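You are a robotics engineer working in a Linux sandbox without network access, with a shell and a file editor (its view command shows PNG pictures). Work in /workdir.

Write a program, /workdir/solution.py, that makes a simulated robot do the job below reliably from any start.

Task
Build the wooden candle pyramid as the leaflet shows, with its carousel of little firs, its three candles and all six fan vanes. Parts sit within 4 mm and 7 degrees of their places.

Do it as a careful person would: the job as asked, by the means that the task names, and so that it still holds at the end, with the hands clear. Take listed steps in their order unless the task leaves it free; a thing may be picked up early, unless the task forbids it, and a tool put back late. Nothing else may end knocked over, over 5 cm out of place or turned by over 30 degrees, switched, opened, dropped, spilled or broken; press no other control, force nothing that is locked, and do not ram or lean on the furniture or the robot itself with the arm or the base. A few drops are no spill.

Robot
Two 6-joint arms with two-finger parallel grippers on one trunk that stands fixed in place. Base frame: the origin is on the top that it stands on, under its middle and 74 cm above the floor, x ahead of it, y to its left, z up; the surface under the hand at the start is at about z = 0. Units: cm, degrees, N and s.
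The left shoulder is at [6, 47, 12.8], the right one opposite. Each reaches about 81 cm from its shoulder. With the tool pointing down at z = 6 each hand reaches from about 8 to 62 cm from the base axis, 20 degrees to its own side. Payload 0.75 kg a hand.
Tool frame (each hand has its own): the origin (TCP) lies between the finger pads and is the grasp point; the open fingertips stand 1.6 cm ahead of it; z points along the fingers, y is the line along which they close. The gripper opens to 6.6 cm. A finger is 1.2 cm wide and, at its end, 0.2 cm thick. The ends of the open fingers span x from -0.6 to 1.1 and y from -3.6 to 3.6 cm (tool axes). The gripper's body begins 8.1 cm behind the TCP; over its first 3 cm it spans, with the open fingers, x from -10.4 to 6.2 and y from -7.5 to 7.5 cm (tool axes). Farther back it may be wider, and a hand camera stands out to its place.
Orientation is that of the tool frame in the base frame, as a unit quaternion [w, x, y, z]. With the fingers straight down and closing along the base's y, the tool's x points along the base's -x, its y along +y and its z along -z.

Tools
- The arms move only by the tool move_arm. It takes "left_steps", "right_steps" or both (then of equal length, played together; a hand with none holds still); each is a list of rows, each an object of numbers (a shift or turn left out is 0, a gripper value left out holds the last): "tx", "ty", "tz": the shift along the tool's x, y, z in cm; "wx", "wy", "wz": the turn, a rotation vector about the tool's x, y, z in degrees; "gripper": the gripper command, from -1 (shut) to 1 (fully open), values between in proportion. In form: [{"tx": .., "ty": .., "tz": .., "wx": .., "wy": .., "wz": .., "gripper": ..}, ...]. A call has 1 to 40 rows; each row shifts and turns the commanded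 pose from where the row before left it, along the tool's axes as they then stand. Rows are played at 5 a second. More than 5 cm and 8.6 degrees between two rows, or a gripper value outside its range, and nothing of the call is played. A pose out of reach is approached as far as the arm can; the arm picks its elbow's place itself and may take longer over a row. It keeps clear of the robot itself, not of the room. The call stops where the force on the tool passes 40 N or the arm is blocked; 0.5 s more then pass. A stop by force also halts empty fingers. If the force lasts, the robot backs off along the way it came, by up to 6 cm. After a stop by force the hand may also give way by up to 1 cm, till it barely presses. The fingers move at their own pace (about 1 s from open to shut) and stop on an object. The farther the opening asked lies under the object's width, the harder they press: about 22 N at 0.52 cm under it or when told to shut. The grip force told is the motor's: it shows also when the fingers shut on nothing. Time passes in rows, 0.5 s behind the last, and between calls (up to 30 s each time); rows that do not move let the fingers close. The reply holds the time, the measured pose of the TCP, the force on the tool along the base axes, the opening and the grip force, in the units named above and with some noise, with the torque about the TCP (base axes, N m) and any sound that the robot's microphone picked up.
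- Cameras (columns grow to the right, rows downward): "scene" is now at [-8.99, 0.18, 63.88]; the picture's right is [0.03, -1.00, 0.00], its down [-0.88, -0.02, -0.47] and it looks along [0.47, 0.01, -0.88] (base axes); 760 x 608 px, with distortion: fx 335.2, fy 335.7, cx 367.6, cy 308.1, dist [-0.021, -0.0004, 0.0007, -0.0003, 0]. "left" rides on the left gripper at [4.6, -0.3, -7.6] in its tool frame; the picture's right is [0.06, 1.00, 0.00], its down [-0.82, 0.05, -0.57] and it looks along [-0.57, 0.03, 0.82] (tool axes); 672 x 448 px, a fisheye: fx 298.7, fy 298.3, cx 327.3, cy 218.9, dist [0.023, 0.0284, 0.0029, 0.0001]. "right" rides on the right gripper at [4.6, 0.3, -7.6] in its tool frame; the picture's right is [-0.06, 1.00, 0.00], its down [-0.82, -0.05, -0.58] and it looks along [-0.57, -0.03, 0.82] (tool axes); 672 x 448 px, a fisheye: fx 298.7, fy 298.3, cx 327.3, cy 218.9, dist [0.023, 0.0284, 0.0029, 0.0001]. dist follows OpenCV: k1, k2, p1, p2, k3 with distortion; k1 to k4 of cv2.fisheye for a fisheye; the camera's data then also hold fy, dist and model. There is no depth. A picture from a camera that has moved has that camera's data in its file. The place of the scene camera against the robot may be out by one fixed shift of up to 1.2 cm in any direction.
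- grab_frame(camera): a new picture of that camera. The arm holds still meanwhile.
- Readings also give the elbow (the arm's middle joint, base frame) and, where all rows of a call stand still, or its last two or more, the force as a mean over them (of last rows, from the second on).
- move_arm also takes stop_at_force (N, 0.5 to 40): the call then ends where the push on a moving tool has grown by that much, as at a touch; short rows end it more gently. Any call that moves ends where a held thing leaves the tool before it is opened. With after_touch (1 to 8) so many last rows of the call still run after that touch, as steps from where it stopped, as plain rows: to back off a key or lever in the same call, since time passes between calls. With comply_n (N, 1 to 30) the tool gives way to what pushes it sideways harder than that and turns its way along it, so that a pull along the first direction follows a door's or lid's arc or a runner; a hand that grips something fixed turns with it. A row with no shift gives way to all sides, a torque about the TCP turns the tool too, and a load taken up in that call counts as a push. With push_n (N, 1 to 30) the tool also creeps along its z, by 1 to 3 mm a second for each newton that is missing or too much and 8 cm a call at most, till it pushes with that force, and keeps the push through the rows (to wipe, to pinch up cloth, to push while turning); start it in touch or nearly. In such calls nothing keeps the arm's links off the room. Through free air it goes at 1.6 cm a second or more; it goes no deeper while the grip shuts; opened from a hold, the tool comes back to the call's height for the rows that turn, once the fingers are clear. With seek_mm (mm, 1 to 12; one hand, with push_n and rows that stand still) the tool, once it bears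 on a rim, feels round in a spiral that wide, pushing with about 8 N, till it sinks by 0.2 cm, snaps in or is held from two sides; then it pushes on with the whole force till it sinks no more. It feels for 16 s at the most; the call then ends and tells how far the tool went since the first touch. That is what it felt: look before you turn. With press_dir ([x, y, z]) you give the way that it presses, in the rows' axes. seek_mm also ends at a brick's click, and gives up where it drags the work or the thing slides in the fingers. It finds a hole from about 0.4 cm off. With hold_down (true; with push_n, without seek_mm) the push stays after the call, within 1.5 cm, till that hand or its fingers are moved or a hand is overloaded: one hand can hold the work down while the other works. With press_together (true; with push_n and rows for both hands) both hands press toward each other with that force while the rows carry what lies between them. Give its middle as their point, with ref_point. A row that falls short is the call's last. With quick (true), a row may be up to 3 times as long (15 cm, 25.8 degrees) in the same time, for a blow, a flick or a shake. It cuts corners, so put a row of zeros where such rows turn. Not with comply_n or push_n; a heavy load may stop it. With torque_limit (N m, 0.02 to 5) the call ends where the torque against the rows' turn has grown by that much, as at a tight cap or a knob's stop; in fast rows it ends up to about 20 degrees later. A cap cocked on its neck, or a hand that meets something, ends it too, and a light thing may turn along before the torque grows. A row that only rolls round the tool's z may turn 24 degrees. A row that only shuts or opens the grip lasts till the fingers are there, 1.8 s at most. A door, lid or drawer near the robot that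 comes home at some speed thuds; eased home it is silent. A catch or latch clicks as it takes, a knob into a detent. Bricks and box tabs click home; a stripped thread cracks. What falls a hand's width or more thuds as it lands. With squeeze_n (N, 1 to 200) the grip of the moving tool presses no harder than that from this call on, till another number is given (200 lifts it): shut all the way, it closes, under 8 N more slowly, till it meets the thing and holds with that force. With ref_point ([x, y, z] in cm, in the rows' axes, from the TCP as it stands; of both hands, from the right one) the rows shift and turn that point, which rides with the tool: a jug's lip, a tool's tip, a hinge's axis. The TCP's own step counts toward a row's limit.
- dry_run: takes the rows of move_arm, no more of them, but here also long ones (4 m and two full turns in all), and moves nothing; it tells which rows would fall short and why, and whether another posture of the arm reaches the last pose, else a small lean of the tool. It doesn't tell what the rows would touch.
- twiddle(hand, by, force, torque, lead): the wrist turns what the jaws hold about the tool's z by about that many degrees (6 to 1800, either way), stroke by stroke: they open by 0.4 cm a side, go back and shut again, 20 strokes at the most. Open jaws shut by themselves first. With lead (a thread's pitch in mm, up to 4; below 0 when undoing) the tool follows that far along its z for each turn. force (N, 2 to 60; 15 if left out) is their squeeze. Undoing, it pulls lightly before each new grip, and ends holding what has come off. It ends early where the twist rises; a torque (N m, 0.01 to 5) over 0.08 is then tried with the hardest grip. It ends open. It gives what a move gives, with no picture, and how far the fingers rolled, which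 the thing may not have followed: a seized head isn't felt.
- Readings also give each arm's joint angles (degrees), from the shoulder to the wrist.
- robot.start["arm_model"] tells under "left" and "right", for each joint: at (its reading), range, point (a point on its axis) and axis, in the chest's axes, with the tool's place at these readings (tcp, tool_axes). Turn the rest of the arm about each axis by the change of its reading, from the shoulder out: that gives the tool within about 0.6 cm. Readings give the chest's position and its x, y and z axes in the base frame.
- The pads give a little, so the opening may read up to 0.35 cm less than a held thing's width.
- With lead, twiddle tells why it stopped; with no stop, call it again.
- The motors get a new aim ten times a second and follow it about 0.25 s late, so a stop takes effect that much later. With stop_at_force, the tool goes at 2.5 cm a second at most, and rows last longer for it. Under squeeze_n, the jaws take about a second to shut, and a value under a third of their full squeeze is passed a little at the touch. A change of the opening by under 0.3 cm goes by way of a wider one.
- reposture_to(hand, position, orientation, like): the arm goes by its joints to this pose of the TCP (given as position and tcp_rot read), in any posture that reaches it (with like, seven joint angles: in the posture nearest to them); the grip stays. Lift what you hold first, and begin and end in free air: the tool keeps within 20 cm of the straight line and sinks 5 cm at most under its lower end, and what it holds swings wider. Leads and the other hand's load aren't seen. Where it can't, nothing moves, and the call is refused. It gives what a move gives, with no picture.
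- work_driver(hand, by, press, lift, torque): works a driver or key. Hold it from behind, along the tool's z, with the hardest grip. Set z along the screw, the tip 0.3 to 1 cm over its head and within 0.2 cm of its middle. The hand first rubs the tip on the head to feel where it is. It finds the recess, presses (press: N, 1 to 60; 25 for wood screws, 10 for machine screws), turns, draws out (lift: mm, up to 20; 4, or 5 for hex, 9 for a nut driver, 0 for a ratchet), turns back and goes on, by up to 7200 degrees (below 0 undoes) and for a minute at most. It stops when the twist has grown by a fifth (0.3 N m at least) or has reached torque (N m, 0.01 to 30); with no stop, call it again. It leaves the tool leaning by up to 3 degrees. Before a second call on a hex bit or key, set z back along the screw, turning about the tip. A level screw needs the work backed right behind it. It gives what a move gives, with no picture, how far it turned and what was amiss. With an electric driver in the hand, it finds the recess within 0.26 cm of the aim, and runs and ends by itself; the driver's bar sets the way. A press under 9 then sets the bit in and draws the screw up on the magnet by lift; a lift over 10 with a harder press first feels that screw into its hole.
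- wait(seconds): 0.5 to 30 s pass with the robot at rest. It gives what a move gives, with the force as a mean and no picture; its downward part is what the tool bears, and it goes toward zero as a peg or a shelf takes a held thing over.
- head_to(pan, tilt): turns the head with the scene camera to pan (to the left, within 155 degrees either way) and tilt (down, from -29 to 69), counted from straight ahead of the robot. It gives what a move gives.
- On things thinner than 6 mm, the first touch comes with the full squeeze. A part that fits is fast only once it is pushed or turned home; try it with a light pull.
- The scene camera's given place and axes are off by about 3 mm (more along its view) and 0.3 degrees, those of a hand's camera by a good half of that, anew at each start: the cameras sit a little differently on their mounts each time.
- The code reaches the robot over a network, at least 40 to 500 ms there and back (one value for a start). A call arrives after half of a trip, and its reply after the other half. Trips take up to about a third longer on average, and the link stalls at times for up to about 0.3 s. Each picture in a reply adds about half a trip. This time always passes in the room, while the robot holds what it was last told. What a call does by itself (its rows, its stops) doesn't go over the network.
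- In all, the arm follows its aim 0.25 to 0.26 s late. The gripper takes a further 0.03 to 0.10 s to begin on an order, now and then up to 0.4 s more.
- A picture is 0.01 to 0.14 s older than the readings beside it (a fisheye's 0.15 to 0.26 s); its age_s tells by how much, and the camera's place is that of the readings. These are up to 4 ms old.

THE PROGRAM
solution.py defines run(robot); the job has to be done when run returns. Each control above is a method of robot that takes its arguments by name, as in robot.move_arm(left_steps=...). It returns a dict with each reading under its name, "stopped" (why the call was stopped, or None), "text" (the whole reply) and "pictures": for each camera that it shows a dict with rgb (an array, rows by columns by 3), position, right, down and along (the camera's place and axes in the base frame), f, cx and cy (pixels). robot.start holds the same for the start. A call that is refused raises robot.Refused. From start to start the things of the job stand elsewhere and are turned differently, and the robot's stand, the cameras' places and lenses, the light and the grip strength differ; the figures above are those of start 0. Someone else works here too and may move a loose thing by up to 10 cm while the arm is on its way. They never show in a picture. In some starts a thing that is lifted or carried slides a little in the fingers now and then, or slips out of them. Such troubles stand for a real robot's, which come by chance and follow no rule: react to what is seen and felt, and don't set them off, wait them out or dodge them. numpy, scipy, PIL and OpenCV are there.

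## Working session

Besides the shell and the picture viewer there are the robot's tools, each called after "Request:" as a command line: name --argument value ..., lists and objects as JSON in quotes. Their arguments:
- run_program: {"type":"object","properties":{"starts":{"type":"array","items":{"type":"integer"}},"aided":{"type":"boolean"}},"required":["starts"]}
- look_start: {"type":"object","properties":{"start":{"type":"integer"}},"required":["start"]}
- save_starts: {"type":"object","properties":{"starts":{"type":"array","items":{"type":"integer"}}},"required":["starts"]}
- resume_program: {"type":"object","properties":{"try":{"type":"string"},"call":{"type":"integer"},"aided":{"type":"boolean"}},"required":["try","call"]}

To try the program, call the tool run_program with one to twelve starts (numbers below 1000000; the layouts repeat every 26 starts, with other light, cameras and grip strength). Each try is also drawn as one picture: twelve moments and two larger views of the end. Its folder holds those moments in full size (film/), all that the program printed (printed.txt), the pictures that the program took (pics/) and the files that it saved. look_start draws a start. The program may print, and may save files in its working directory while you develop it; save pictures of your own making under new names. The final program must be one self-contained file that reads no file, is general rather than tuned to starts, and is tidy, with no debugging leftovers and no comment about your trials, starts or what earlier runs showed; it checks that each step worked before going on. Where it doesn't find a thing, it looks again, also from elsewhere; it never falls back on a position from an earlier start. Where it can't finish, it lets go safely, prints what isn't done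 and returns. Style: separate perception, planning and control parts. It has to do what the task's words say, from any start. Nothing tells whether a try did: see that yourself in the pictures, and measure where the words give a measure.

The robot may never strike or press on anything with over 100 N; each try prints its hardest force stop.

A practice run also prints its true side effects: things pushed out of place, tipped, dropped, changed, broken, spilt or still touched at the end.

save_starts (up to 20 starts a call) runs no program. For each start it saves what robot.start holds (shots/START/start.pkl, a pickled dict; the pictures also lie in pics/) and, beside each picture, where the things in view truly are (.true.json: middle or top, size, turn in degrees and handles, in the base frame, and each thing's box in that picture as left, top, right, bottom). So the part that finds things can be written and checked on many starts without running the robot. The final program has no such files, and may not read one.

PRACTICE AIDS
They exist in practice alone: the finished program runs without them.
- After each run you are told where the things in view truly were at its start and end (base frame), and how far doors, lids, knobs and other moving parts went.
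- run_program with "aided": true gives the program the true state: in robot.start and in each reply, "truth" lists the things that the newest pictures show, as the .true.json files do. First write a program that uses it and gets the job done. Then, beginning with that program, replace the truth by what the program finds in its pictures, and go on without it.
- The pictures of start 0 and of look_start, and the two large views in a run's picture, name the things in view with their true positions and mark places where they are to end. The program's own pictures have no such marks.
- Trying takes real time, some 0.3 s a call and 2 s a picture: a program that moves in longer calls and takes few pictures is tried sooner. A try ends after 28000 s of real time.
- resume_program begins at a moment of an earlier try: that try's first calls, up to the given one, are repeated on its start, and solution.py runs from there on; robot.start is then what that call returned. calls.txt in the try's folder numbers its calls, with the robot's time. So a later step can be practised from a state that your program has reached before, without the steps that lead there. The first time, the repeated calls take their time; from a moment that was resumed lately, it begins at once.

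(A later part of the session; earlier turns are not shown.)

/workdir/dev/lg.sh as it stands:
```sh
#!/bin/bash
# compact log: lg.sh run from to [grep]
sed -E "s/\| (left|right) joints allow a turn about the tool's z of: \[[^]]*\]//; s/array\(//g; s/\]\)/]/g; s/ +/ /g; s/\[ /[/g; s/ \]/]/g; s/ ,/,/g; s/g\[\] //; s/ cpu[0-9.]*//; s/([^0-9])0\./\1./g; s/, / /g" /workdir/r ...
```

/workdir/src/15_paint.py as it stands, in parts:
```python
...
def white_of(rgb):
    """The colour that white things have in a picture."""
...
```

View /tmp/a.png

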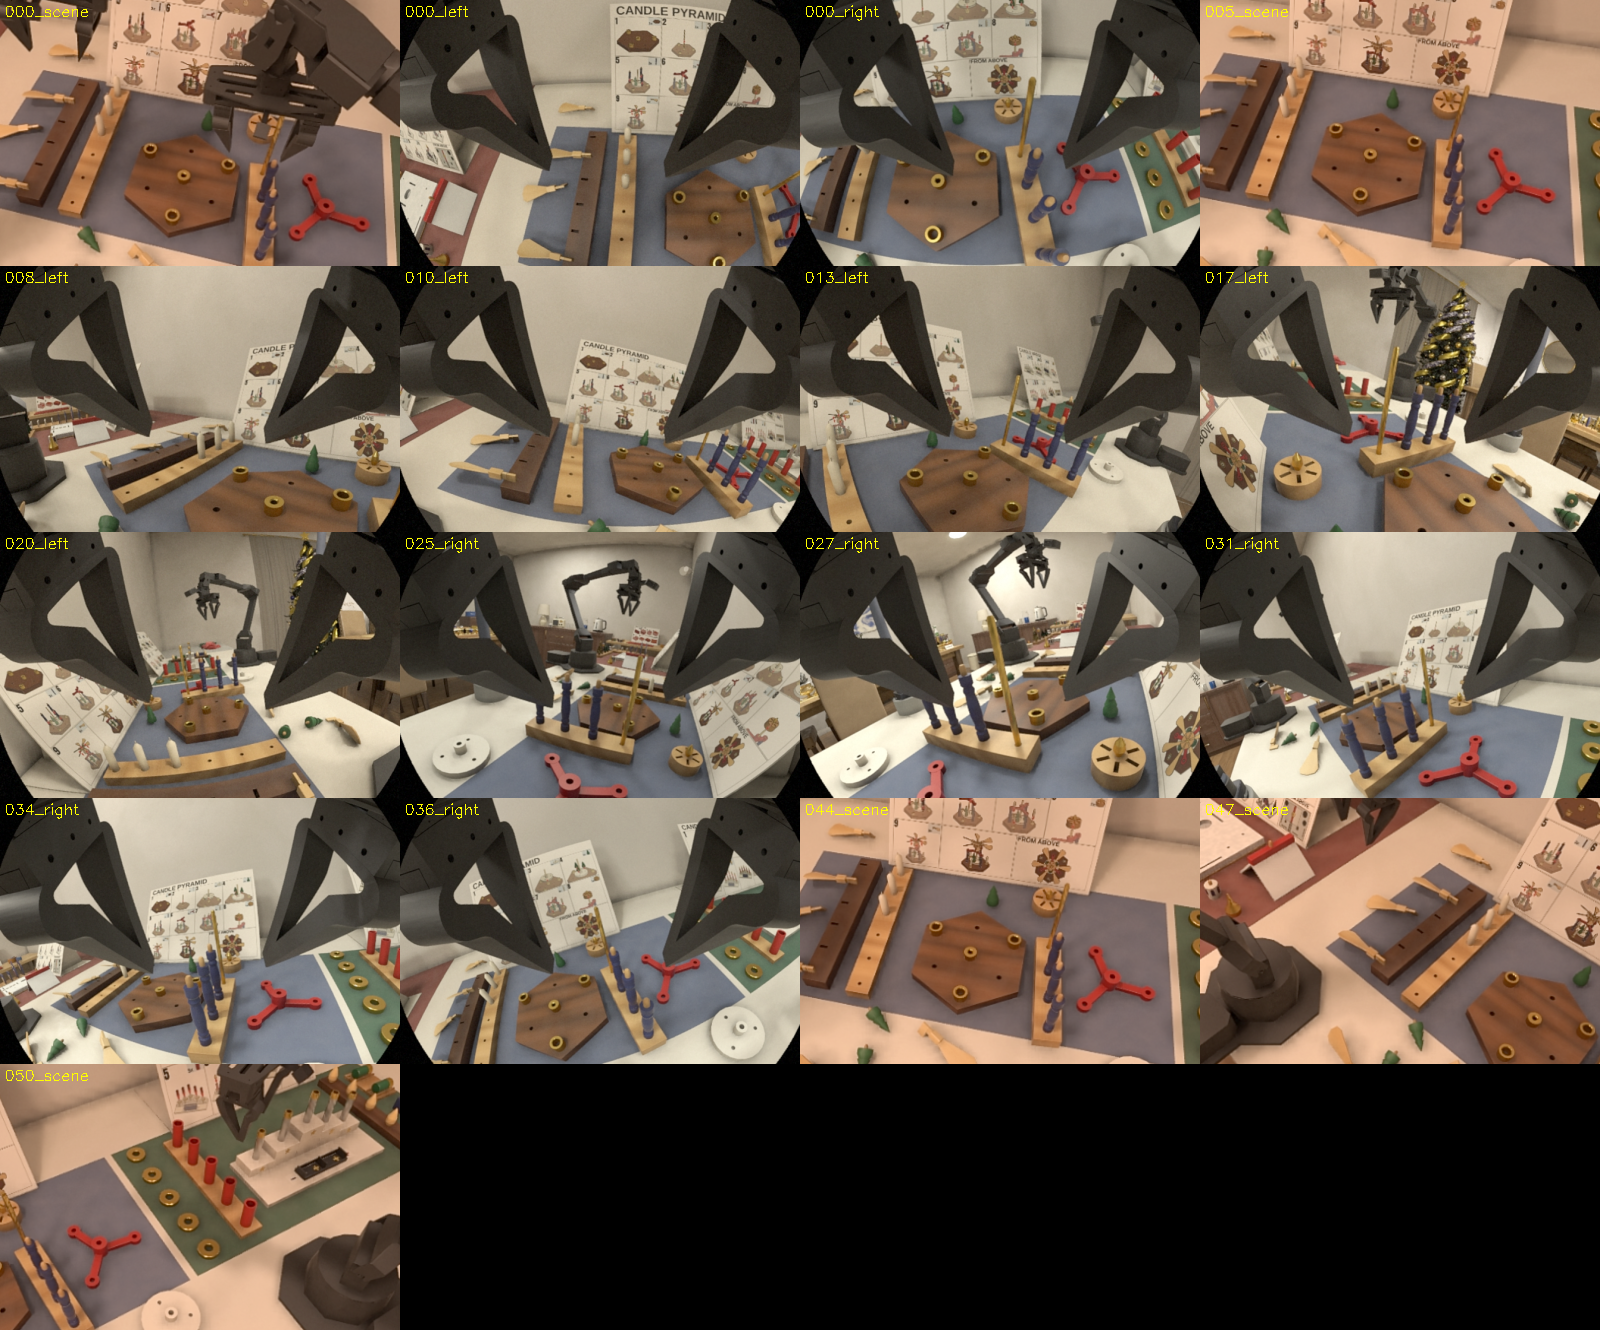

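```bash
cd /workdir; cat src/15_paint.py; sed -n 1,110p src/30_view.py; ls shots | head -40; ls shots/0 shots/0/*
```

```text
# ======================================================================================
# Perception 0: materials
# ======================================================================================

HOLE, WALNUT, BRASS, BEECH, GREEN, NAVY, RED, WHITE, BLACK, FELT, CLUTTER = range(11)

# Ranges of log(red / green), log(blue / green) and log(brightness), relative to white.
PAINTS = np.array([
    [(-9, 9), (-9, 9), (-9, -1.0)],
    [(0.17, 0.55), (-0.45, -0.05), (-2.6, -0.5)],
    [(0.03, 0.35), (-1.60, -0.30), (-2.4, 0.4)],
    [(0.06, 0.35), (-0.60, -0.15), (-1.5, 0.4)],
    [(-0.80, -0.18), (-0.60, -0.10), (-2.8, -0.7)],
    [(-0.07, 0.13), (0.20, 0.80), (-2.6, -1.1)],
    [(0.45, 2.00), (-0.20, 0.25), (-2.4, -0.2)],
    [(-0.07, 0.09), (-0.17, 0.06), (-1.0, 0.5)],
    [(-0.13, 0.10), (-0.10, 0.20), (-4.0, -1.2)],
    [(-0.20, 0.00), (0.15, 0.34), (-1.7, -0.2)],
    [(-9, 9), (-9, 9), (-9, 9)],
])


def colour_features(colours):
    """The three features of PAINTS for colours that are relative to white."""
    logs = np.log(colours + 0.04)
    return np.stack([logs[..., 0] - logs[..., 1], logs[..., 2] - logs[..., 1],
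                     np.log(colours.mean(-1) + 0.04)], axis=-1)


def paint_match(colours, paints):
    """From 0 to 1: how well colours (relative to white) suit these materials."""
    features, limits = colour_features(colours), PAINTS[paints]
    excess = np.maximum(np.maximum(limits[..., 0] - features, features - limits[..., 1]), 0)
    return np.exp(-0.5 * ((excess / (0.04, 0.05, 0.2)) ** 2).sum(-1))


def white_of(rgb):
    """The colour that white things have in a picture."""
    pixels = rgb[::4, ::4].reshape(-1, 3).astype(np.float32)
    dimmest = pixels.min(1)
    bright = np.median(pixels[dimmest >= np.percentile(dimmest, 94)], axis=0)
    tint = np.log((pixels + 1) / (pixels[:, 1:2] + 1))
    neutral = ((pixels.max(1) < 250) & (dimmest > 0.6 * bright.min())
               & (np.abs(tint - (0.05, 0, -0.12)) < (0.12, 1, 0.11)).all(1))
    cast = np.median(tint[neutral], axis=0) if neutral.sum() > 150 else np.array([0.05, 0, -0.12])
    return (max(bright[1], 165) * np.exp(cast)).astype(np.float32)
# ======================================================================================
# Perception 3: pictures, and fitting shapes to their edges
# ======================================================================================

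EDGE_NOISE = 0.7        # px, of one edge sample
EDGE_SPACING = 3.0      # px between the samples along an edge


class View:
    """One picture with its lens, the chain that places it, and the things that it may show."""

    def __init__(self, picture, chain, trim=None):
        self.rgb = np.asarray(picture['rgb'])
        self.smooth = cv2.GaussianBlur(self.rgb.astype(np.float32), (0, 0), 0.6)
        self.white = white_of(self.rgb)
        self.focal = np.array([picture['f'], picture.get('fy', picture['f'])], float)
        self.centre = np.array([picture['cx'], picture['cy']], float)
        self.dist = np.asarray(picture.get('dist', np.zeros(5)), float)
        self.fisheye = picture.get('model') == 'fisheye'
        self.size = np.array(self.rgb.shape[1::-1])
        self.chain, self.trim = chain, trim     # the trim is the link that is this picture's own
        self.things = {}        # thing -> (shape, chain) at the time of the picture

    @property
    def pose(self):
        return chain_pose(self.chain)

    def add(self, thing):
        self.things[thing] = thing.shape, thing.chain

    def lens(self, local):
        """Pixels of points that are given in the camera's axes."""
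        k = self.dist
        if self.fisheye:
            radius = np.maximum(np.hypot(local[:, 0], local[:, 1]), 1e-9)
            theta = np.arctan2(radius, local[:, 2])
            t = theta ** 2
            bent = theta * (1 + t * (k[0] + t * (k[1] + t * (k[2] + t * k[3]))))
            return local[:, :2] * (bent / radius)[:, None] * self.focal + self.centre
        a, b = np.clip(local[:, :2] / np.maximum(local[:, 2:], 1e-3), -2.5, 2.5).T
        t = a * a + b * b
        gain = 1 + t * (k[0] + t * (k[1] + t * k[4]))
        flat = np.c_[a * gain + 2 * k[2] * a * b + k[3] * (t + 2 * a * a),
                     b * gain + k[2] * (t + 2 * b * b) + 2 * k[3] * a * b]
        return flat * self.focal + self.centre

    def project(self, points):
        return self.lens(apply(inverse(self.pose), np.atleast_2d(points)))

    def rays(self, pixels):
        """The directions in the room along which these pixels look."""
        pixels = np.atleast_2d(np.asarray(pixels, float))
        flat = (pixels - self.centre) / self.focal
        for _ in range(8):
            if self.fisheye:
                theta = np.linalg.norm(flat, axis=1, keepdims=True)
                local = np.c_[flat * np.sinc(theta / np.pi), np.cos(theta)]
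            else:
                local = np.c_[flat, np.ones(len(flat))]
            flat = flat + 0.85 * (pixels - self.lens(local)) / self.focal
        return unit(local) @ self.pose[:3, :3].T

    def on_level(self, pixels, z):
        """Where these pixels' rays meet the level plane at height z."""
        eye, rays = self.pose[:3, 3], self.rays(pixels)
        return eye + rays * ((z - eye[2]) / np.minimum(rays[:, 2:], -1e-3))

    def inside(self, pixels, border=4):
        within = ((pixels > border) & (pixels < self.size - 1 - border)).all(1)
        if self.fisheye:
            within &= np.linalg.norm(pixels - self.centre, axis=1) < 0.5 * self.size[0] - border
        return within

    def colours(self, pixels):
        """Colours at an array (rows, columns, 2) of pixel positions."""
        return cv2.remap(self.smooth, pixels.astype(np.float32), None, cv2.INTER_LINEAR,
                         borderMode=cv2.BORDER_REPLICATE)

    def unhidden(self, points, owner=None, ignored=()):
        """Which points in the room lie in the picture with nothing known before them."""
        eye = self.pose[:3, 3]
        seen = self.inside(self.project(points))
        for thing, (shape, chain) in self.things.items():
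            if seen.any() and thing not in ignored:
                back = inverse(chain_pose(chain))
                grow = -0.01 if thing is owner else thing.halo
                seen[seen] = ~shape.hides(apply(back, eye), apply(back, points[seen]), grow)
        return seen


class Outline:
    """The edges of one thing as one view should show them."""

    def __init__(self, view, thing):
        self.view, self.thing = view, thing
        shape, self.chain = view.things[thing]
        place, camera = chain_pose(self.chain), view.pose
        points, tangents, outward, paints = shape.edges_from(apply(inverse(place), camera[:3, 3]))
        points = apply(place, points)
        local = apply(inverse(camera), points)
        pixels = view.lens(local)
        slopes = np.stack([(view.lens(local + 0.01 * axis) - pixels) / 0.01
                           for axis in camera[:3, :3]], axis=2)
        along = np.einsum('nij,nj->ni', slopes, tangents @ place[:3, :3].T)
        share = np.minimum(np.linalg.norm(along, axis=1) / EDGE_SPACING, 1)
        keep = np.diff(np.floor(np.cumsum(share)), prepend=0) > 0
        keep[keep] = view.unhidden(points[keep], thing)
        normals = unit(along[keep] @ [[0, 1], [-1, 0]])
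        slopes, outward = slopes[keep], outward[keep] @ place[:3, :3].T
        normals[np.einsum('ni,nij,nj->n', normals, slopes, outward) < 0] *= -1
0
1
10
11
12
13
14
15
16
17
18
19
2
20
21
22
23
24
25
3
4
5
6
7
8
9
shots/0/start.pkl

shots/0:
pics
start.pkl

shots/0/pics:
000_left.json
000_left.png
000_left.true.json
000_right.json
000_right.png
000_right.true.json
000_scene.json
000_scene.png
000_scene.true.json
```

Request:
save_starts --starts '[1000,1001,1002,1003,1004,1005,1006,1007,1008,1009,1010,1011,1012,1013,1014,1015,1016,1017,1018,1019]'

```text
shots/1000: start.pkl, pics/000_scene.true.json, pics/000_right.true.json, pics/000_left.true.json
shots/1001: start.pkl, pics/000_scene.true.json, pics/000_right.true.json, pics/000_left.true.json
shots/1002: start.pkl, pics/000_scene.true.json, pics/000_right.true.json, pics/000_left.true.json
shots/1003: start.pkl, pics/000_scene.true.json, pics/000_right.true.json, pics/000_left.true.json
shots/1004: start.pkl, pics/000_scene.true.json, pics/000_right.true.json, pics/000_left.true.json
shots/1005: start.pkl, pics/000_scene.true.json, pics/000_right.true.json, pics/000_left.true.json
shots/1006: start.pkl, pics/000_scene.true.json, pics/000_right.true.json, pics/000_left.true.json
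shots/1007: start.pkl, pics/000_scene.true.json, pics/000_right.true.json, pics/000_left.true.json
shots/1008: start.pkl, pics/000_scene.true.json, pics/000_right.true.json, pics/000_left.true.json
shots/1009: start.pkl, pics/000_scene.true.json, pics/000_right.true.json, pics/000_left.true.json
shots/1010: start.pkl, pics/000_scene.true.json, pics/000_right.true.json, pics/000_left.true.json
shots/1011: start.pkl, pics/000_scene.true.json, pics/000_right.true.json, pics/000_left.true.json
shots/1012: start.pkl, pics/000_scene.true.json, pics/000_right.true.json, pics/000_left.true.json
shots/1013: start.pkl, pics/000_scene.true.json, pics/000_right.true.json, pics/000_left.true.json
shots/1014: start.pkl, pics/000_scene.true.json, pics/000_right.true.json, pics/000_left.true.json
shots/1015: start.pkl, pics/000_scene.true.json, pics/000_right.true.json, pics/000_left.true.json
shots/1016: start.pkl, pics/000_scene.true.json, pics/000_right.true.json, pics/000_left.true.json
shots/1017: start.pkl, pics/000_scene.true.json, pics/000_right.true.json, pics/000_left.true.json
shots/1018: start.pkl, pics/000_scene.true.json, pics/000_right.true.json, pics/000_left.true.json
shots/1019: start.pkl, pics/000_scene.true.json, pics/000_right.true.json, pics/000_left.true.json
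```

```bash
cd /workdir; grep -n "white" src/*.py | grep -v "^src/15"; sed -n 110,260p src/30_view.py
```

```text
src/30_view.py:15:        self.white = white_of(self.rgb)
src/30_view.py:131:        own = paint_match(inner / self.view.white, self.paints[:, None])
src/30_view.py:132:        other = paint_match(outer / self.view.white, self.paints[:, None])
src/30_view.py:214:        own = paint_match(inner / view.white, paints)
src/30_view.py:215:        other = paint_match(outer / view.white, paints)
src/35_search.py:117:        colours = self.view.smooth / self.view.white
src/35_search.py:140:    def plain_white(self):
src/35_search.py:153:            accounted |= self.plain_white()
src/35_search.py:324:        colours = self.view.colours(pixels) / self.view.white
        normals[np.einsum('ni,nij,nj->n', normals, slopes, outward) < 0] *= -1
        self.points, self.pixels, self.normals = points[keep], pixels[keep], normals
        self.paints, self.crease = paints[keep], ~outward.any(1)
        self.slopes = np.einsum('ni,nij->nj', normals, slopes)

    def __len__(self):
        return len(self.points)

    def evidence(self, reach, shift=(0, 0)):
        """Offsets along the normals, with the contrast and an edge's likelihood at each."""
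        offsets = np.arange(-reach - 2, reach + 2.1, 0.5)
        spots = self.pixels[:, None] + shift + offsets[:, None] * self.normals[:, None]
        aside = (self.normals @ [[0, 1], [-1, 0]])[:, None]
        strip = sum(self.view.colours(spots + s * aside) for s in (-1, 0, 1)) / 3
        inner, outer = strip[:, :-8], strip[:, 8:]
        change = strip[:, 5:-3] - strip[:, 3:-5]
        contrast = np.linalg.norm(change, axis=2)
        relative = contrast / (strip[:, 4:-4].mean(2) + 40)
        likely = relative ** 2 / (relative ** 2 + 0.045 ** 2)
        hole = self.paints == HOLE
        likely[hole] *= change[hole].sum(2) > 0
        own = paint_match(inner / self.view.white, self.paints[:, None])
        other = paint_match(outer / self.view.white, self.paints[:, None])
        fits = np.where(self.crease[:, None], 0.7 * np.minimum(own, other), own * (1 - 0.3 * other))
        likely[~hole] *= 0.15 + 0.85 * fits[~hole]
        return offsets[4:-4], contrast, likely

    def candidates(self, reach):
        """For each sample, the offsets of the edges near it and their likelihoods."""
        offsets, contrast, likely = self.evidence(reach + 0.5)
        before, here, after = contrast[:, :-2], contrast[:, 1:-1], contrast[:, 2:]
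        peak = (here >= before) & (here > after)
        strongest = maximum_filter1d(here, 11, axis=1)
        fine = 0.25 * (before - after) / np.minimum(before - 2 * here + after, -1e-6)
        return (offsets[1:-1] + np.where(peak, fine, 0),
                likely[:, 1:-1] * peak * np.sqrt(here / (strongest + 1e-6)))

    def jacobian(self, links):
        """How each sample moves along its normal when the free links are nudged."""
        result = np.zeros((len(self), 6 * len(links)))
        for chain, sign in ((self.chain, 1), (self.view.chain, -1)):
            frame = np.eye(4)
            for link in chain:
                frame = frame @ link.pose
                if link in links:
                    i = 6 * links.index(link)
                    lever = np.cross(self.points - frame[:3, 3], self.slopes) * RAD
                    result[:, i:i + 3] += sign * self.slopes @ frame[:3, :3]
                    result[:, i + 3:i + 6] += sign * lever @ frame[:3, :3]
        return result

    def support(self):
        """From 0 to 1: how well the picture bears out the outline where it is now."""
        if len(self) < 6:
            return 0.0
        offsets, likely = self.candidates(2)
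        best = (likely * np.exp(-0.5 * (offsets / 1.0) ** 2)).max(1)
        return float(np.average(best, weights=np.where(self.crease, 0.2, 1)))


def fit(sights, links, reaches=(6, 3, 2)):
    """Adjust the links till the outlines of the sights (view, thing) lie on edges.

    Returns the information matrix of the result, priors included.
    """
    prior = block_diag(*[link.info for link in links])
    info = prior
    for reach in reaches:
        outlines = [o for o in (Outline(*sight) for sight in sights) if len(o)]
        if not outlines:
            break
        offsets, likely = map(np.vstack, zip(*[o.candidates(reach) for o in outlines]))
        jacobian = np.vstack([o.jacobian(links) for o in outlines])
        strain = np.concatenate([step_between(link.mean, link.pose) for link in links])
        step = np.zeros(len(strain))
        for width in np.geomspace(0.6 * reach, max(0.2 * reach, 0.6), 8):
            misses = offsets - (jacobian @ step)[:, None]
            votes = likely * np.exp(-0.5 * (misses / width) ** 2)
            total = votes.sum(1) + 1e-9
            weighted = jacobian.T * (total / (total + 0.15) / max(EDGE_NOISE, 0.5 * width) ** 2)
            info = prior + weighted @ jacobian
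            pull = weighted @ ((votes * offsets).sum(1) / total)
            step = np.linalg.solve(info, pull - prior @ strain)
        for link, own in zip(links, step.reshape(-1, 6)):
            link.pose = nudged(link.pose, own)
    return info


def slide_search(sights, reach):
    """The shift in the picture, of up to reach px, that lays these outlines best on edges."""
    outlines = [Outline(*sight) for sight in sights]
    view = sights[0][0]
    pixels, normals, paints = (np.concatenate([getattr(o, name)[~o.crease] for o in outlines])
                               for name in ('pixels', 'normals', 'paints'))
    if len(pixels) < 8:
        return np.zeros(2), 0.0
    few = slice(None, None, len(pixels) // 150 + 1)
    pixels, normals, paints = pixels[few, None], normals[few, None], paints[few, None]

    def scores(shifts, gap):
        inner = view.colours(pixels + shifts - gap * normals)
        outer = view.colours(pixels + shifts + gap * normals)
        relative = np.linalg.norm(outer - inner, axis=2) / ((inner + outer).mean(2) / 2 + 40)
        edge = relative ** 2 / (relative ** 2 + 0.12 ** 2)
        own = paint_match(inner / view.white, paints)
        other = paint_match(outer / view.white, paints)
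        fits = np.where(paints == HOLE, (outer - inner).sum(2) > 0, own * (1 - 0.3 * other))
        return (edge * (0.15 + 0.85 * fits)).mean(0)

    best = np.zeros(2)
    for span, pitch in ((reach, max(2.0, reach / 12)), (max(2.0, reach / 12), 1.0)):
        steps = np.arange(-np.ceil(span / pitch), np.ceil(span / pitch) + 1) * pitch
        shifts = best + np.array(list(product(steps, steps)))
        score = scores(shifts, max(1.3, 0.8 * pitch))
        best = shifts[np.argmax(score * (1 - 0.1 * (shifts ** 2).sum(1) / reach ** 2))]
    return best, float(score.max())


def capture(sights, links, reach):
    """Bring outlines that are up to reach px off near enough to their edges for a fit."""
    shift, score = slide_search(sights, reach)
    if score > 0:
        outlines = [Outline(*sight) for sight in sights]
        jacobian = np.vstack([o.jacobian(links) for o in outlines])
        wanted = np.concatenate([o.normals @ shift for o in outlines])
        weight = 10 / len(wanted)
        prior = block_diag(*[link.info for link in links])
        step = np.linalg.solve(prior + weight * jacobian.T @ jacobian, weight * jacobian.T @ wanted)
        for link, own in zip(links, step.reshape(-1, 6)):
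            link.pose = nudged(link.pose, own)
    return score
```

Request:
save_starts --starts '[1020,1021,1022,1023,1024,1025,1026,1027,1028,1029,1030,1031,1032,1033,1034,1035,1036,1037,1038,388]'

```text
shots/1020: start.pkl, pics/000_scene.true.json, pics/000_right.true.json, pics/000_left.true.json
shots/1021: start.pkl, pics/000_scene.true.json, pics/000_right.true.json, pics/000_left.true.json
shots/1022: start.pkl, pics/000_scene.true.json, pics/000_right.true.json, pics/000_left.true.json
shots/1023: start.pkl, pics/000_scene.true.json, pics/000_right.true.json, pics/000_left.true.json
shots/1024: start.pkl, pics/000_scene.true.json, pics/000_right.true.json, pics/000_left.true.json
shots/1025: start.pkl, pics/000_scene.true.json, pics/000_right.true.json, pics/000_left.true.json
shots/1026: start.pkl, pics/000_scene.true.json, pics/000_right.true.json, pics/000_left.true.json
shots/1027: start.pkl, pics/000_scene.true.json, pics/000_right.true.json, pics/000_left.true.json
shots/1028: start.pkl, pics/000_scene.true.json, pics/000_right.true.json, pics/000_left.true.json
shots/1029: start.pkl, pics/000_scene.true.json, pics/000_right.true.json, pics/000_left.true.json
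shots/1030: start.pkl, pics/000_scene.true.json, pics/000_right.true.json, pics/000_left.true.json
shots/1031: start.pkl, pics/000_scene.true.json, pics/000_right.true.json, pics/000_left.true.json
shots/1032: start.pkl, pics/000_scene.true.json, pics/000_right.true.json, pics/000_left.true.json
shots/1033: start.pkl, pics/000_scene.true.json, pics/000_right.true.json, pics/000_left.true.json
shots/1034: start.pkl, pics/000_scene.true.json, pics/000_right.true.json, pics/000_left.true.json
shots/1035: start.pkl, pics/000_scene.true.json, pics/000_right.true.json, pics/000_left.true.json
shots/1036: start.pkl, pics/000_scene.true.json, pics/000_right.true.json, pics/000_left.true.json
shots/1037: start.pkl, pics/000_scene.true.json, pics/000_right.true.json, pics/000_left.true.json
shots/1038: start.pkl, pics/000_scene.true.json, pics/000_right.true.json, pics/000_left.true.json
shots/388: start.pkl, pics/000_scene.true.json, pics/000_right.true.json, pics/000_left.true.json
```

```bash
cd /workdir/dev; cat > t90.py <<'E'
from load import *
def mode_of(rgb):
    px=cv2.blur(rgb,(5,5))[::4,::4].reshape(-1,3).astype(np.float32); dim=px.min(1)
    br=np.median(px[dim>=np.percentile(dim,94)],axis=0)
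    tint=np.log((px+1)/(px[:,1:2]+1)); ok=(px.max(1)<250)&(dim>.6*br.min())
    return np.median(tint[ok],0)[[0,2]],br,(px.max(1)>=250).mean()
R=[]
for d in sorted(glob.glob('/workdir/shots/*'),key=lambda s:int(s.split('/')[-1])):
    row=[]
    for cam in ('scene','left','right'):
        rgb=cv2.imread(d+'/pics/000_%s.png'%cam)[...,::-1].copy(); w=white_of(rgb); m,br,clip=mode_of(rgb)
        row.append('%5.2f %5.2f (%5.2f %5.2f) %3.0f %2.0f%%'%(*m,*(np.log(w/w[1])[[0,2]]-m),br[1],100*clip)); R.append([*m,br[1]])
    print('%4s'%d.split('/')[-1],' | '.join(row))
R=np.array(R).reshape(-1,3,3); print(R.mean(0),R.std(0))
E
python3 t90.py
```

```text
   0  0.07 -0.13 (-0.00  0.00) 202  0% |  0.02 -0.10 (-0.00  0.00) 218  0% |  0.06 -0.12 (-0.00  0.00) 156  0%
   1  0.08 -0.14 (-0.00  0.00) 224  0% |  0.09 -0.14 (-0.00  0.00) 203  0% |  0.09 -0.15 (-0.00  0.00) 165  0%
   2  0.04 -0.10 (-0.00  0.00) 255  9% |  0.03 -0.10 (-0.00  0.00) 180  0% |  0.04 -0.10 (-0.00  0.00) 199  0%
   3  0.07 -0.16 (-0.00  0.00) 225  0% |  0.10 -0.18 (-0.00  0.00) 175  0% |  0.07 -0.16 ( 0.00 -0.00) 191  0%
   4  0.08 -0.14 (-0.00  0.00) 233  2% |  0.07 -0.14 (-0.00  0.00) 188  0% |  0.06 -0.14 (-0.00  0.00) 176  0%
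   5  0.07 -0.14 (-0.00  0.00) 217  0% |  0.07 -0.14 (-0.00  0.00) 192  0% |  0.07 -0.15 (-0.00  0.00) 196  0%
   6  0.04 -0.12 (-0.00  0.00) 222  0% |  0.04 -0.10 (-0.00  0.00) 201  0% | -0.03 -0.08 (-0.00 -0.00) 213  0%
   7  0.06 -0.13 (-0.00  0.00) 191  0% |  0.03 -0.09 (-0.00  0.00) 190  0% |  0.03 -0.13 (-0.00  0.00) 169  0%
   8  0.07 -0.12 (-0.00  0.00) 215  0% |  0.05 -0.12 (-0.00  0.00) 184  0% |  0.03 -0.10 (-0.00  0.00) 177  0%
   9  0.07 -0.16 (-0.00  0.00) 198  0% |  0.06 -0.14 (-0.00  0.00) 207  0% |  0.08 -0.14 (-0.00  0.00) 163  0%
  10  0.06 -0.12 (-0.00  0.00) 216  0% |  0.06 -0.13 (-0.00  0.00) 205  0% |  0.08 -0.16 (-0.00  0.00) 192  0%
  11  0.08 -0.13 (-0.00  0.00) 216  0% |  0.01 -0.10 (-0.00  0.00) 182  0% |  0.02 -0.09 (-0.00  0.00) 201  0%
  12  0.03 -0.09 (-0.00 -0.00) 202  0% |  0.07 -0.14 (-0.00  0.00) 189  0% |  0.04 -0.12 (-0.00  0.00) 186  0%
  13  0.01 -0.09 (-0.00  0.00) 227  0% |  0.07 -0.12 (-0.00  0.00) 187  0% |  0.08 -0.13 (-0.00  0.00) 190  0%
  14  0.05 -0.13 (-0.00  0.00) 224  0% |  0.05 -0.13 (-0.00  0.00) 198  0% |  0.08 -0.13 ( 0.00 -0.00) 169  0%
  15  0.05 -0.13 (-0.00  0.00) 207  0% |  0.06 -0.11 (-0.00  0.00) 197  0% |  0.06 -0.13 (-0.00  0.00) 170  0%
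  16  0.07 -0.14 (-0.00  0.00) 214  0% |  0.08 -0.14 (-0.00  0.00) 182  0% |  0.07 -0.15 ( 0.00  0.00) 194  0%
  17  0.01 -0.08 (-0.00  0.00) 219  0% |  0.03 -0.08 (-0.00  0.00) 233  1% |  0.06 -0.12 (-0.00  0.00) 185  0%
  18  0.06 -0.12 (-0.00  0.00) 208  0% |  0.05 -0.12 (-0.00  0.00) 174  0% |  0.05 -0.11 (-0.00 -0.00) 178  0%
  19  0.08 -0.13 (-0.00  0.00) 208  0% |  0.06 -0.12 (-0.00  0.00) 201  0% |  0.06 -0.11 (-0.00  0.00) 188  0%
  20  0.01 -0.09 (-0.00  0.00) 234  0% |  0.03 -0.11 (-0.00  0.00) 193  0% |  0.06 -0.12 ( 0.00 -0.00) 170  0%
  21  0.05 -0.11 (-0.00  0.00) 187  0% |  0.05 -0.12 (-0.00  0.00) 181  0% |  0.06 -0.12 (-0.00  0.00) 197  0%
  22  0.04 -0.10 (-0.00  0.00) 217  0% |  0.08 -0.13 (-0.00  0.00) 198  0% |  0.06 -0.11 (-0.00  0.00) 170  0%
  23  0.04 -0.11 (-0.00  0.00) 216  0% |  0.05 -0.13 (-0.00  0.00) 176  0% |  0.05 -0.12 (-0.00  0.00) 209  0%
  24  0.11 -0.15 (-0.00  0.00) 224  0% |  0.10 -0.16 (-0.00  0.00) 179  0% |  0.06 -0.15 (-0.00  0.00) 180  0%
  25  0.05 -0.15 (-0.00  0.00) 241  6% |  0.06 -0.15 (-0.00  0.00) 172  0% |  0.03 -0.12 (-0.00  0.00) 163  0%
 388  0.29 -0.27 (-0.24  0.15) 183  0% |  0.09 -0.19 (-0.00  0.00) 178  0% |  0.06 -0.16 (-0.00  0.00) 181  0%
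1000  0.09 -0.16 (-0.00  0.00) 229  2% |  0.07 -0.14 (-0.00 -0.00) 210  0% |  0.11 -0.17 (-0.00  0.00) 196  0%
1001  0.04 -0.12 (-0.00  0.00) 202  0% |  0.08 -0.15 (-0.00  0.00) 197  0% |  0.03 -0.11 (-0.00  0.00) 189  0%
1002  0.03 -0.08 (-0.00 -0.00) 212  0% |  0.04 -0.08 (-0.00  0.00) 191  0% |  0.00 -0.07 ( 0.00 -0.00) 181  0%
1003  0.05 -0.10 (-0.00  0.00) 194  0% |  0.05 -0.11 (-0.00  0.00) 201  0% |  0.02 -0.09 (-0.00  0.00) 159  0%
1004  0.06 -0.15 (-0.00  0.00) 202  0% |  0.06 -0.13 (-0.00  0.00) 175  0% |  0.07 -0.13 ( 0.00  0.00) 166  0%
1005  0.05 -0.13 (-0.00  0.00) 215  0% |  0.10 -0.16 (-0.00  0.00) 175  0% |  0.07 -0.14 (-0.00 -0.00) 176  0%
1006  0.05 -0.13 (-0.00  0.00) 215  0% |  0.03 -0.12 (-0.00  0.00) 207  0% | -0.05 -0.07 ( 0.00  0.00) 181  0%
1007  0.14 -0.20 (-0.00  0.00) 219  2% |  0.06 -0.16 (-0.00  0.00) 167  0% |  0.10 -0.16 (-0.00  0.00) 205  0%
1008  0.07 -0.14 (-0.00  0.00) 184  0% |  0.06 -0.13 (-0.00  0.00) 162  0% |  0.09 -0.14 ( 0.00  0.00) 151  0%
1009  0.05 -0.14 (-0.00  0.00) 240  2% |  0.06 -0.16 (-0.00  0.00) 170  0% |  0.09 -0.14 ( 0.00 -0.00) 187  0%
1010  0.06 -0.14 (-0.00  0.00) 217  0% |  0.07 -0.14 (-0.00  0.00) 174  0% | -0.04 -0.07 ( 0.00  0.00) 175  0%
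1011  0.08 -0.13 (-0.00  0.00) 217  0% |  0.06 -0.14 (-0.00  0.00) 196  0% |  0.11 -0.16 (-0.00  0.00) 195  0%
1012  0.08 -0.16 (-0.00  0.00) 197  0% |  0.06 -0.12 (-0.00  0.00) 190  0% |  0.06 -0.14 ( 0.00 -0.00) 177  0%
1013  0.28 -0.26 (-0.23  0.14) 206 11% |  0.05 -0.14 (-0.00  0.00) 193  0% |  0.07 -0.15 (-0.00  0.00) 164  0%
1014  0.04 -0.11 (-0.00  0.00) 221  0% |  0.10 -0.14 (-0.00  0.00) 166  0% |  0.06 -0.13 ( 0.00 -0.00) 193  0%
1015  0.09 -0.16 (-0.00  0.00) 183  0% |  0.07 -0.15 (-0.00  0.00) 196  0% |  0.06 -0.14 (-0.00  0.00) 164  0%
1016  0.03 -0.13 (-0.00  0.00) 229  0% |  0.08 -0.15 (-0.00  0.00) 185  0% |  0.05 -0.13 (-0.00  0.00) 175  0%
1017  0.06 -0.13 (-0.00  0.00) 218  0% |  0.09 -0.14 (-0.00  0.00) 170  0% |  0.02 -0.09 (-0.00  0.00) 166  0%
1018  0.05 -0.11 (-0.00  0.00) 212  0% |  0.05 -0.13 (-0.00  0.00) 178  0% |  0.07 -0.14 (-0.00  0.00) 173  0%
1019  0.06 -0.13 (-0.00 -0.00) 212  0% |  0.06 -0.12 (-0.00  0.00) 180  0% |  0.05 -0.11 (-0.00  0.00) 183  0%
1020  0.07 -0.13 (-0.00  0.00) 207  0% |  0.08 -0.15 (-0.00  0.00) 212  0% |  0.08 -0.15 (-0.00  0.00) 186  0%
1021  0.06 -0.13 (-0.00  0.00) 196  0% |  0.04 -0.11 (-0.00  0.00) 175  0% |  0.08 -0.13 ( 0.00  0.00) 201  0%
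1022  0.07 -0.17 (-0.00  0.00) 215  0% |  0.09 -0.15 (-0.00  0.00) 181  0% |  0.09 -0.16 ( 0.00  0.00) 165  0%
1023  0.06 -0.10 (-0.00  0.00) 211  0% |  0.06 -0.15 (-0.00  0.00) 191  0% |  0.05 -0.12 (-0.00  0.00) 169  0%
1024  0.06 -0.16 (-0.00  0.00) 217  0% |  0.09 -0.16 (-0.00  0.00) 194  0% |  0.07 -0.16 (-0.00  0.00) 170  0%
1025  0.09 -0.15 (-0.00  0.00) 217  0% |  0.05 -0.13 (-0.00  0.00) 207  0% | -0.02 -0.08 (-0.00  0.00) 220  0%
1026  0.06 -0.14 (-0.00  0.00) 164  0% |  0.07 -0.16 (-0.00  0.00) 186  0% |  0.06 -0.15 (-0.00  0.00) 156  0%
1027  0.02 -0.10 (-0.00  0.00) 232  0% |  0.11 -0.16 (-0.00  0.00) 179  0% |  0.07 -0.17 (-0.00  0.00) 173  0%
1028  0.07 -0.19 (-0.00  0.00) 227  0% |  0.11 -0.16 (-0.00  0.00) 176  0% |  0.05 -0.14 (-0.00  0.00) 182  0%
1029  0.04 -0.09 (-0.00  0.00) 220  0% |  0.06 -0.11 (-0.00  0.00) 208  0% |  0.05 -0.10 (-0.00  0.00) 172  0%
1030  0.08 -0.15 (-0.00  0.00) 216  0% |  0.03 -0.10 (-0.00  0.00) 191  0% |  0.08 -0.13 (-0.00  0.00) 184  0%
1031  0.10 -0.16 (-0.00  0.00) 206  0% |  0.01 -0.08 (-0.00  0.00) 183  0% |  0.14 -0.16 (-0.00  0.00) 182  0%
1032  0.10 -0.18 (-0.00  0.00) 195  0% |  0.03 -0.12 (-0.00  0.00) 168  0% |  0.05 -0.13 (-0.00  0.00) 164  0%
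1033  0.02 -0.11 (-0.00  0.00) 215  0% |  0.06 -0.13 (-0.00  0.00) 216  0% |  0.06 -0.10 (-0.00  0.00) 214  0%
1034  0.05 -0.10 (-0.00  0.00) 212  0% |  0.05 -0.13 (-0.00  0.00) 195  0% |  0.09 -0.15 (-0.00  0.00) 180  0%
1035  0.08 -0.14 (-0.00  0.00) 220  0% |  0.09 -0.15 (-0.00  0.00) 194  0% |  0.09 -0.17 (-0.00  0.00) 158  0%
1036  0.10 -0.13 ( 0.00  0.00) 255 13% |  0.07 -0.13 (-0.00  0.00) 177  0% |  0.06 -0.13 (-0.00  0.00) 165  0%
1037  0.07 -0.13 (-0.00  0.00) 200  0% |  0.07 -0.14 (-0.00  0.00) 180  0% |  0.03 -0.12 (-0.00  0.00) 195  0%
1038  0.20 -0.20 (-0.04  0.03) 197  0% |  0.07 -0.14 (-0.00  0.00) 207  0% |  0.08 -0.14 (-0.00  0.00) 166  0%
[[  0.07  -0.14 213.2 ]
 [  0.06  -0.13 188.87]
 [  0.06  -0.13 180.09]] [[ 0.05  0.04 16.02]
 [ 0.02  0.02 14.27]
 [ 0.03  0.02 15.28]]
```

```bash
cd /workdir; grep -H SETBACK runs/029_start{386,390,394,395}/log.txt | cut -c1-150; n=$(grep SETBACK runs/029_start395/log.txt | sed -E 's/\[([0-9]+).*/\1/'); dev/lg.sh 029_start395 $((n-32)) $((n+22)) | grep -v " miss " | sed -E 's/ trims.*//' | cut -c1-230
```

```text
runs/029_start386/log.txt:[326 740s] SETBACK the hub is not where it was | r n27  g[1.0] F[1.5, 0.2, 1.3] w6.58 gf0.1  | right joints allow a turn abo
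runs/029_start390/log.txt:[476 832s] SETBACK stopped in row 8 (left hand): the held thing left the tool; the commanded pose is now the measured one | 
runs/029_start390/log.txt:[488 854s] SETBACK the vane is not where it was | l n12  g[0.05] F[0.4, -0.2, 2.5] w3.50 gf0.1  | left joints allow a turn a
runs/029_start394/log.txt:[339 633s] SETBACK stopped in row 9 (right hand): the held thing left the tool; the commanded pose is now the measured one |
runs/029_start395/log.txt:[430 948s] SETBACK the vane is far from where it was meant to be | r n10  g[1.0] F[0.6, -7.1, -1.4] w6.60 gf0.0  | right joi
[398 877s] measure ['vane@[40.61 30.25 1.24] tilt3.7 yaw90 .86']
[398 877s] measure ['vane@[40.59 30.25 1.24] tilt3.7 yaw90 .86']
[398 877s] confirm True vane@[40.59 30.25 1.24] tilt3.7 yaw90 moved .30
[398 877s] plan vane@[40.59 30.25 1.24] tilt3.7 yaw90 left w.45 cost 1.93 to [39.7 6.68 17.21] q [[-18. 22. 103. -16. 51. -97.] [-50. 40. 43. . 91. 160.]]
[399 880s] mv l n3 g[-.53] F[.7 1.1 2.0] w1.56 gf.2 at [40.55 31.67 7.26]
[400 882s] mv l n4 F[.5 .2 2.1] w1.56 gf.1 at [40.41 31.12 4.56]
[401 883s] mv l n2 F[-4.5 1.7 .6] w1.56 gf.0 at [40.5 31.11 4.35]
[402 884s] mv l n1 g[-1.0] F[-2.7 1.0 .5] w.36 gf32.9 at [40.51 31.11 4.36]
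[403 886s] mv l n5 F[1.0 .3 -3.4] w.36 gf32.9 at [40.48 31.2 7.11]
[404 886s] measure ['vane@[40.51 30.37 3.94] tilt3.2 yaw90 .76']
[404 886s] hold w.36 moved in hand [.01 -.01 .08 -.58 -.09 -.11]
[404 886s] delivery vane@[40.51 30.37 3.94] tilt3.2 yaw90 left w.48 cost 1.25 to [39.7 6.68 17.21] q [[-50. 39. 43. -. 90. 160.]]
[404 886s] CARRY x3 lofty 2.5 2 [2.76 3.]
[406 901s] mv l n17 F[6.5 -9.0 3.4] w.36 gf33.2 at [39.26 6.75 22.79]
[407 905s] mv r n16 g[1.0] F[2.1 1.3 -1.2] w6.60 gf.0 at [29.94 -2.76 25.16]
[407 905s] watch 2 [29.94 -2.76 25.16]
[409 905s] measure ['vane@[39.59 6.52 19.62] tilt4.0 yaw149 .74' 'hub@[41.22 5.77 16.] tilt3.6 yaw-30 .75']
[409 905s] hold w.36 moved in hand [.05 -.02 -.06 -1.25 -.42 -.05]
[409 905s] rel 2 [.16 .32 1.1 -2.44 -1.31 -.58]
[410 910s] mv l n4 F[5.9 -7.7 3.1] w.36 gf32.9 at [39.66 7.19 22.04]
[411 911s] mv l n4 F[5.2 -7.0 3.3] w.36 gf32.8 at [39.56 7.07 22.31]
[411 911s] settled [-.04 .05 -.14]
[411 911s] rel 2 [-.05 .03 .59 -.25 . .18]
[412 913s] mv l n5 F[6.1 -7.3 2.4] w.36 gf33.5 at [39.35 7.17 20.66]
[412 913s] rel 1 [.13 -. .28 .11 -.49 .13]
[413 914s] mv l n1 F[5.2 -5.8 4.5] w.36 gf32.8 at [39.35 7.27 20.29]
[413 914s] pushed [.11 -.1 -.08 .15 .6 .09] l n1 F[5.2 -5.8 4.5] w.36 gf32.8
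[413 914s] pushed [.11 -.1 -.08 .15 .6 .09] l n1 F[5.2 -5.8 4.5] w.36 gf32.8
[415 914s] measure ['vane@[39.77 6.81 17.12] tilt3.5 yaw150 .58' 'hub@[41.25 5.8 16.01] tilt3.3 yaw-30 .74']
[415 914s] hold w.36 moved in hand [-.02 -.04 .05 .15 .31 .17]
[415 914s] rel 1 [-.01 -.07 .04 -.3 -1.9 .4]
[416 919s] mv l n3 g[-.61] F[5.1 -4.6 2.2] w1.24 gf.0 at [39.3 7.24 20.08]
[417 921s] mv l n5 F[-2.7 2.5 -3.3] w1.24 gf.0 at [38.94 7.96 23.69]
[419 921s] measure ['vane@[39.69 6.79 17.05] tilt5.1 yaw150 .71']
[419 921s] FITTED vane [-.06 -.06 .04 -1.16 2.73 .13] 
[419 921s] ===== vane 4 0
[419 921s] plan vane@[25.45 40.38 .2] tilt32.5 yaw150 left w.45 cost 3.02 to [41.14 4.07 17.19] q [[-47. 10. 130. 27. 65. 138.] [-44. 39. 46. -17. 78. 48.]]
[420 928s] mv l n18 g[.05] F[1.9 -3.0 -.6] w3.44 gf.1 at [23.94 36.78 6.5]
[421 928s] measure ['vane@[25.47 40.28 .19] tilt31.8 yaw149 .62']
[421 928s] measure ['vane@[25.46 40.28 .19] tilt31.6 yaw149 .62']
[421 928s] confirm True vane@[25.46 40.28 .19] tilt31.6 yaw149 moved .07
[421 928s] plan vane@[25.46 40.28 .19] tilt31.6 yaw149 left w.45 cost 2.57 to [41.14 4.07 17.19] q [[-47. 9. 131. 27. 64. 140.] [-44. 39. 46. -17. 78. 48.]]
[422 931s] mv l n3 g[-.53] F[.2 -1.7 1.4] w1.56 gf.1 at [23.84 37.46 5.59]
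[423 932s] mv l n5 F[-.4 -.8 1.3] w1.56 gf.2 at [24.05 39.14 3.04]
[424 934s] mv l n1 g[-1.0] F[-.1 -.9 1.7] w.36 gf33.4 at [24.05 39.25 3.03]
[425 935s] mv l n3 F[.6 .8 -3.1] w.36 gf32.6 at [24.01 39.25 4.53]
[426 935s] measure ['vane@[25.41 40.33 1.62] tilt31.7 yaw150 .77']
[426 935s] hold w.36 moved in hand [-.1 .01 .05 -. -.21 .45]
[426 935s] delivery vane@[25.41 40.33 1.62] tilt31.7 yaw150 left w.48 cost 1.86 to [41.14 4.07 17.19] q [[-44. 40. 45. -17. 79. 48.]]
[426 935s] CARRY x3 lofty 2.5 2 [2.54 3.]
[427 945s] mv l n37 F[.8 -.3 1.5] w.36 gf32.7 at [41.4 4.09 22.58]
[428 948s] mv r n10 g[1.0] F[.6 -7.1 -1.4] w6.60 gf.0 at [28.17 1.65 25.25]
[428 948s] watch 2 [28.17 1.65 25.25]
[430 948s] measure ['vane@[41.38 4.83 19.52] tilt19.2 yaw-90 .65' 'hub@[41.14 5.83 16.1] tilt3.9 yaw-31 .76']
[430 948s] hold w.36 moved in hand [-.69 -.03 .25 -1.46 21.35 .6]
[430 948s] rel 2 [-.56 .24 .92 -2.17 22.93 .95]
[430 948s] SETBACK the vane is far from where it was meant to be | r n10 g[1.0] F[.6 -7.1 -1.4] w6.60 gf.0 
[431 955s] mv l n1 g[-1.0] F[-.4 .4 -.3] w.36 gf33.3 at [41.36 4.02 22.49]
[432 956s] mv l n2 F[-6.9 7.1 -3.7] w.36 gf32.8 at [41.27 4.12 23.99]
[432 956s] CARRY x3 lofty 2.5 2 [3. 3.]
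[433 963s] mv l n27 F[2.7 .2 2.4] w.36 gf33.1 at [24.68 43.35 27.74]
[434 967s] mv r n18 F[2.9 3.1 2.2] w6.60 gf.0 at [24.96 -36.14 27.76]
[436 969s] review [] []
[436 969s] ===== vane 4 1
[436 969s] delivery vane@[22.83 43.62 25.11] tilt40.7 yaw-11 left w.48 cost 4.24 to [41.12 4.12 17.29] q [[-38. 30. 69. -41. 57. 69.]]
[436 969s] CARRY x3 lofty 2.5 1 [3. 3.]
[437 976s] mv l n25 F[6.4 -5.1 .8] w.36 gf33.0 at [41.03 4.23 23.18]
[438 980s] mv r n18 g[1.0] F[-.8 -7.2 -1.9] w6.60 gf.0 at [28.3 1.81 24.78]
[438 980s] watch 2 [28.3 1.81 24.78]
[440 980s] measure ['vane@[41.16 3.78 20.14] tilt3.1 yaw-91 .55' 'hub@[41.22 5.79 16.03] tilt3.9 yaw-31 .75']
[440 980s] hold w.36 moved in hand [-.03 .03 .01 1.27 .06 .19]
[440 980s] rel 2 [.5 -.04 1.54 1.03 .93 .1]
[441 988s] mv l n4 F[.3 -1.0 1.4] w.36 gf32.9 at [41.16 4.61 22.07]
[441 988s] settled [.05 .04 .07]
[443 988s] measure ['vane@[41.09 4.19 18.81] tilt3.8 yaw-93 .61' 'hub@[41.19 5.8 16.04] tilt3.9 yaw-31 .76']
[443 988s] hold w.36 moved in hand [-. -.07 -.09 -1.44 .24 -1.19]
[443 988s] rel 2 [.01 -.08 .24 -1.68 .58 -1.4]
[444 992s] mv l n4 F[-.2 -.2 2.1] w.36 gf33.0 at [41.03 4.72 22.25]
[445 994s] mv l n4 F[.5 -.7 2.6] w.36 gf33.3 at [41.09 4.64 22.17]
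[446 996s] mv l n4 F[.2 -.3 1.5] w.36 gf32.4 at [41.27 4.75 22.16]
[446 996s] settled [-.12 -.05 .08]
[446 996s] rel 2 [-.05 .12 .37 .03 -.03 -.09]
[447 998s] mv l n5 F[2.3 -.8 6.7] w.36 gf33.7 at [41.31 4.39 21.53]
[448 1001s] mv l n14 F[4.5 -5.2 4.2] w.36 gf32.7 at [41.02 4.54 21.58]
[448 1001s] stirred [-.29 .15 .06]
[448 1001s] pushed [.17 -.08 1.14 .74 -.82 .] l n14 F[4.5 -5.2 4.2] w.36 gf32.
[450 1001s] measure ['vane@[41.08 3.97 18.48] tilt4.8 yaw-91 .62' 'hub@[40.89 5.82 16.] tilt3.1 yaw-32 .72']
[450 1001s] hold w.36 moved in hand [.01 .01 .11 .33 .27 .58]
[450 1001s] rel 2 [-.08 .22 .15 1.26 -7.72 1.1]
[451 1005s] mv l n5 F[-.5 -1.0 2.1] w.36 gf33.1 at [40.8 4.05 21.93]
[451 1005s] settled [.06 -.04 -.01]
```

```bash
cd /workdir/dev; cat > t91.py <<'E'
from load import *
for d in sorted(glob.glob('/workdir/runs/029*')):
    row=[]
    for cam in ('scene','left','right'):
        W=np.array([white_of(cv2.imread(f)[...,::-1]) for f in sorted(glob.glob(d+'/pics/*_%s.png'%cam))])
        T=np.log(W/W[:,1:2])[:,[0,2]]
        row.append('%s min%s max%s'%(T[0],(T-T[0]).min(0),(T-T[0]).max(0)))
    print(d[-3:],' | '.join(row))
E
python3 t91.py
```

```text
386 [ 0.06 -0.12] min[ 0. -0.] max[0. 0.] | [ 0.05 -0.14] min[-0.02 -0.03] max[0.   0.02] | [ 0.07 -0.14] min[-0.03 -0.01] max[0.   0.05]
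388 [ 0.05 -0.12] min[ 0. -0.] max[0. 0.] | [ 0.09 -0.19] min[-0.07 -0.  ] max[0.   0.09] | [ 0.06 -0.16] min[-0.01  0.  ] max[0.   0.01]
390 [ 0.05 -0.1 ] min[ 0. -0.] max[0. 0.] | [ 0.05 -0.1 ] min[-0.01 -0.01] max[0.   0.02] | [ 0.08 -0.14] min[-0.01 -0.01] max[0.   0.03]
392 [ 0.05 -0.12] min[-0. -0.] max[0. 0.] | [-0.01 -0.09] min[-0.01 -0.02] max[0.01 0.03] | [ 0.06 -0.17] min[-0.02 -0.01] max[0.   0.03]
394 [ 0.05 -0.11] min[ 0. -0.] max[0. 0.] | [ 0.07 -0.12] min[-0.04 -0.02] max[0.   0.05] | [ 0.04 -0.1 ] min[-0.02 -0.01] max[0.   0.02]
395 [ 0.08 -0.14] min[ 0. -0.] max[0. 0.] | [ 0.05 -0.12] min[-0.02 -0.03] max[0.01 0.03] | [ 0.04 -0.12] min[-0.04 -0.  ] max[0.   0.04]
```

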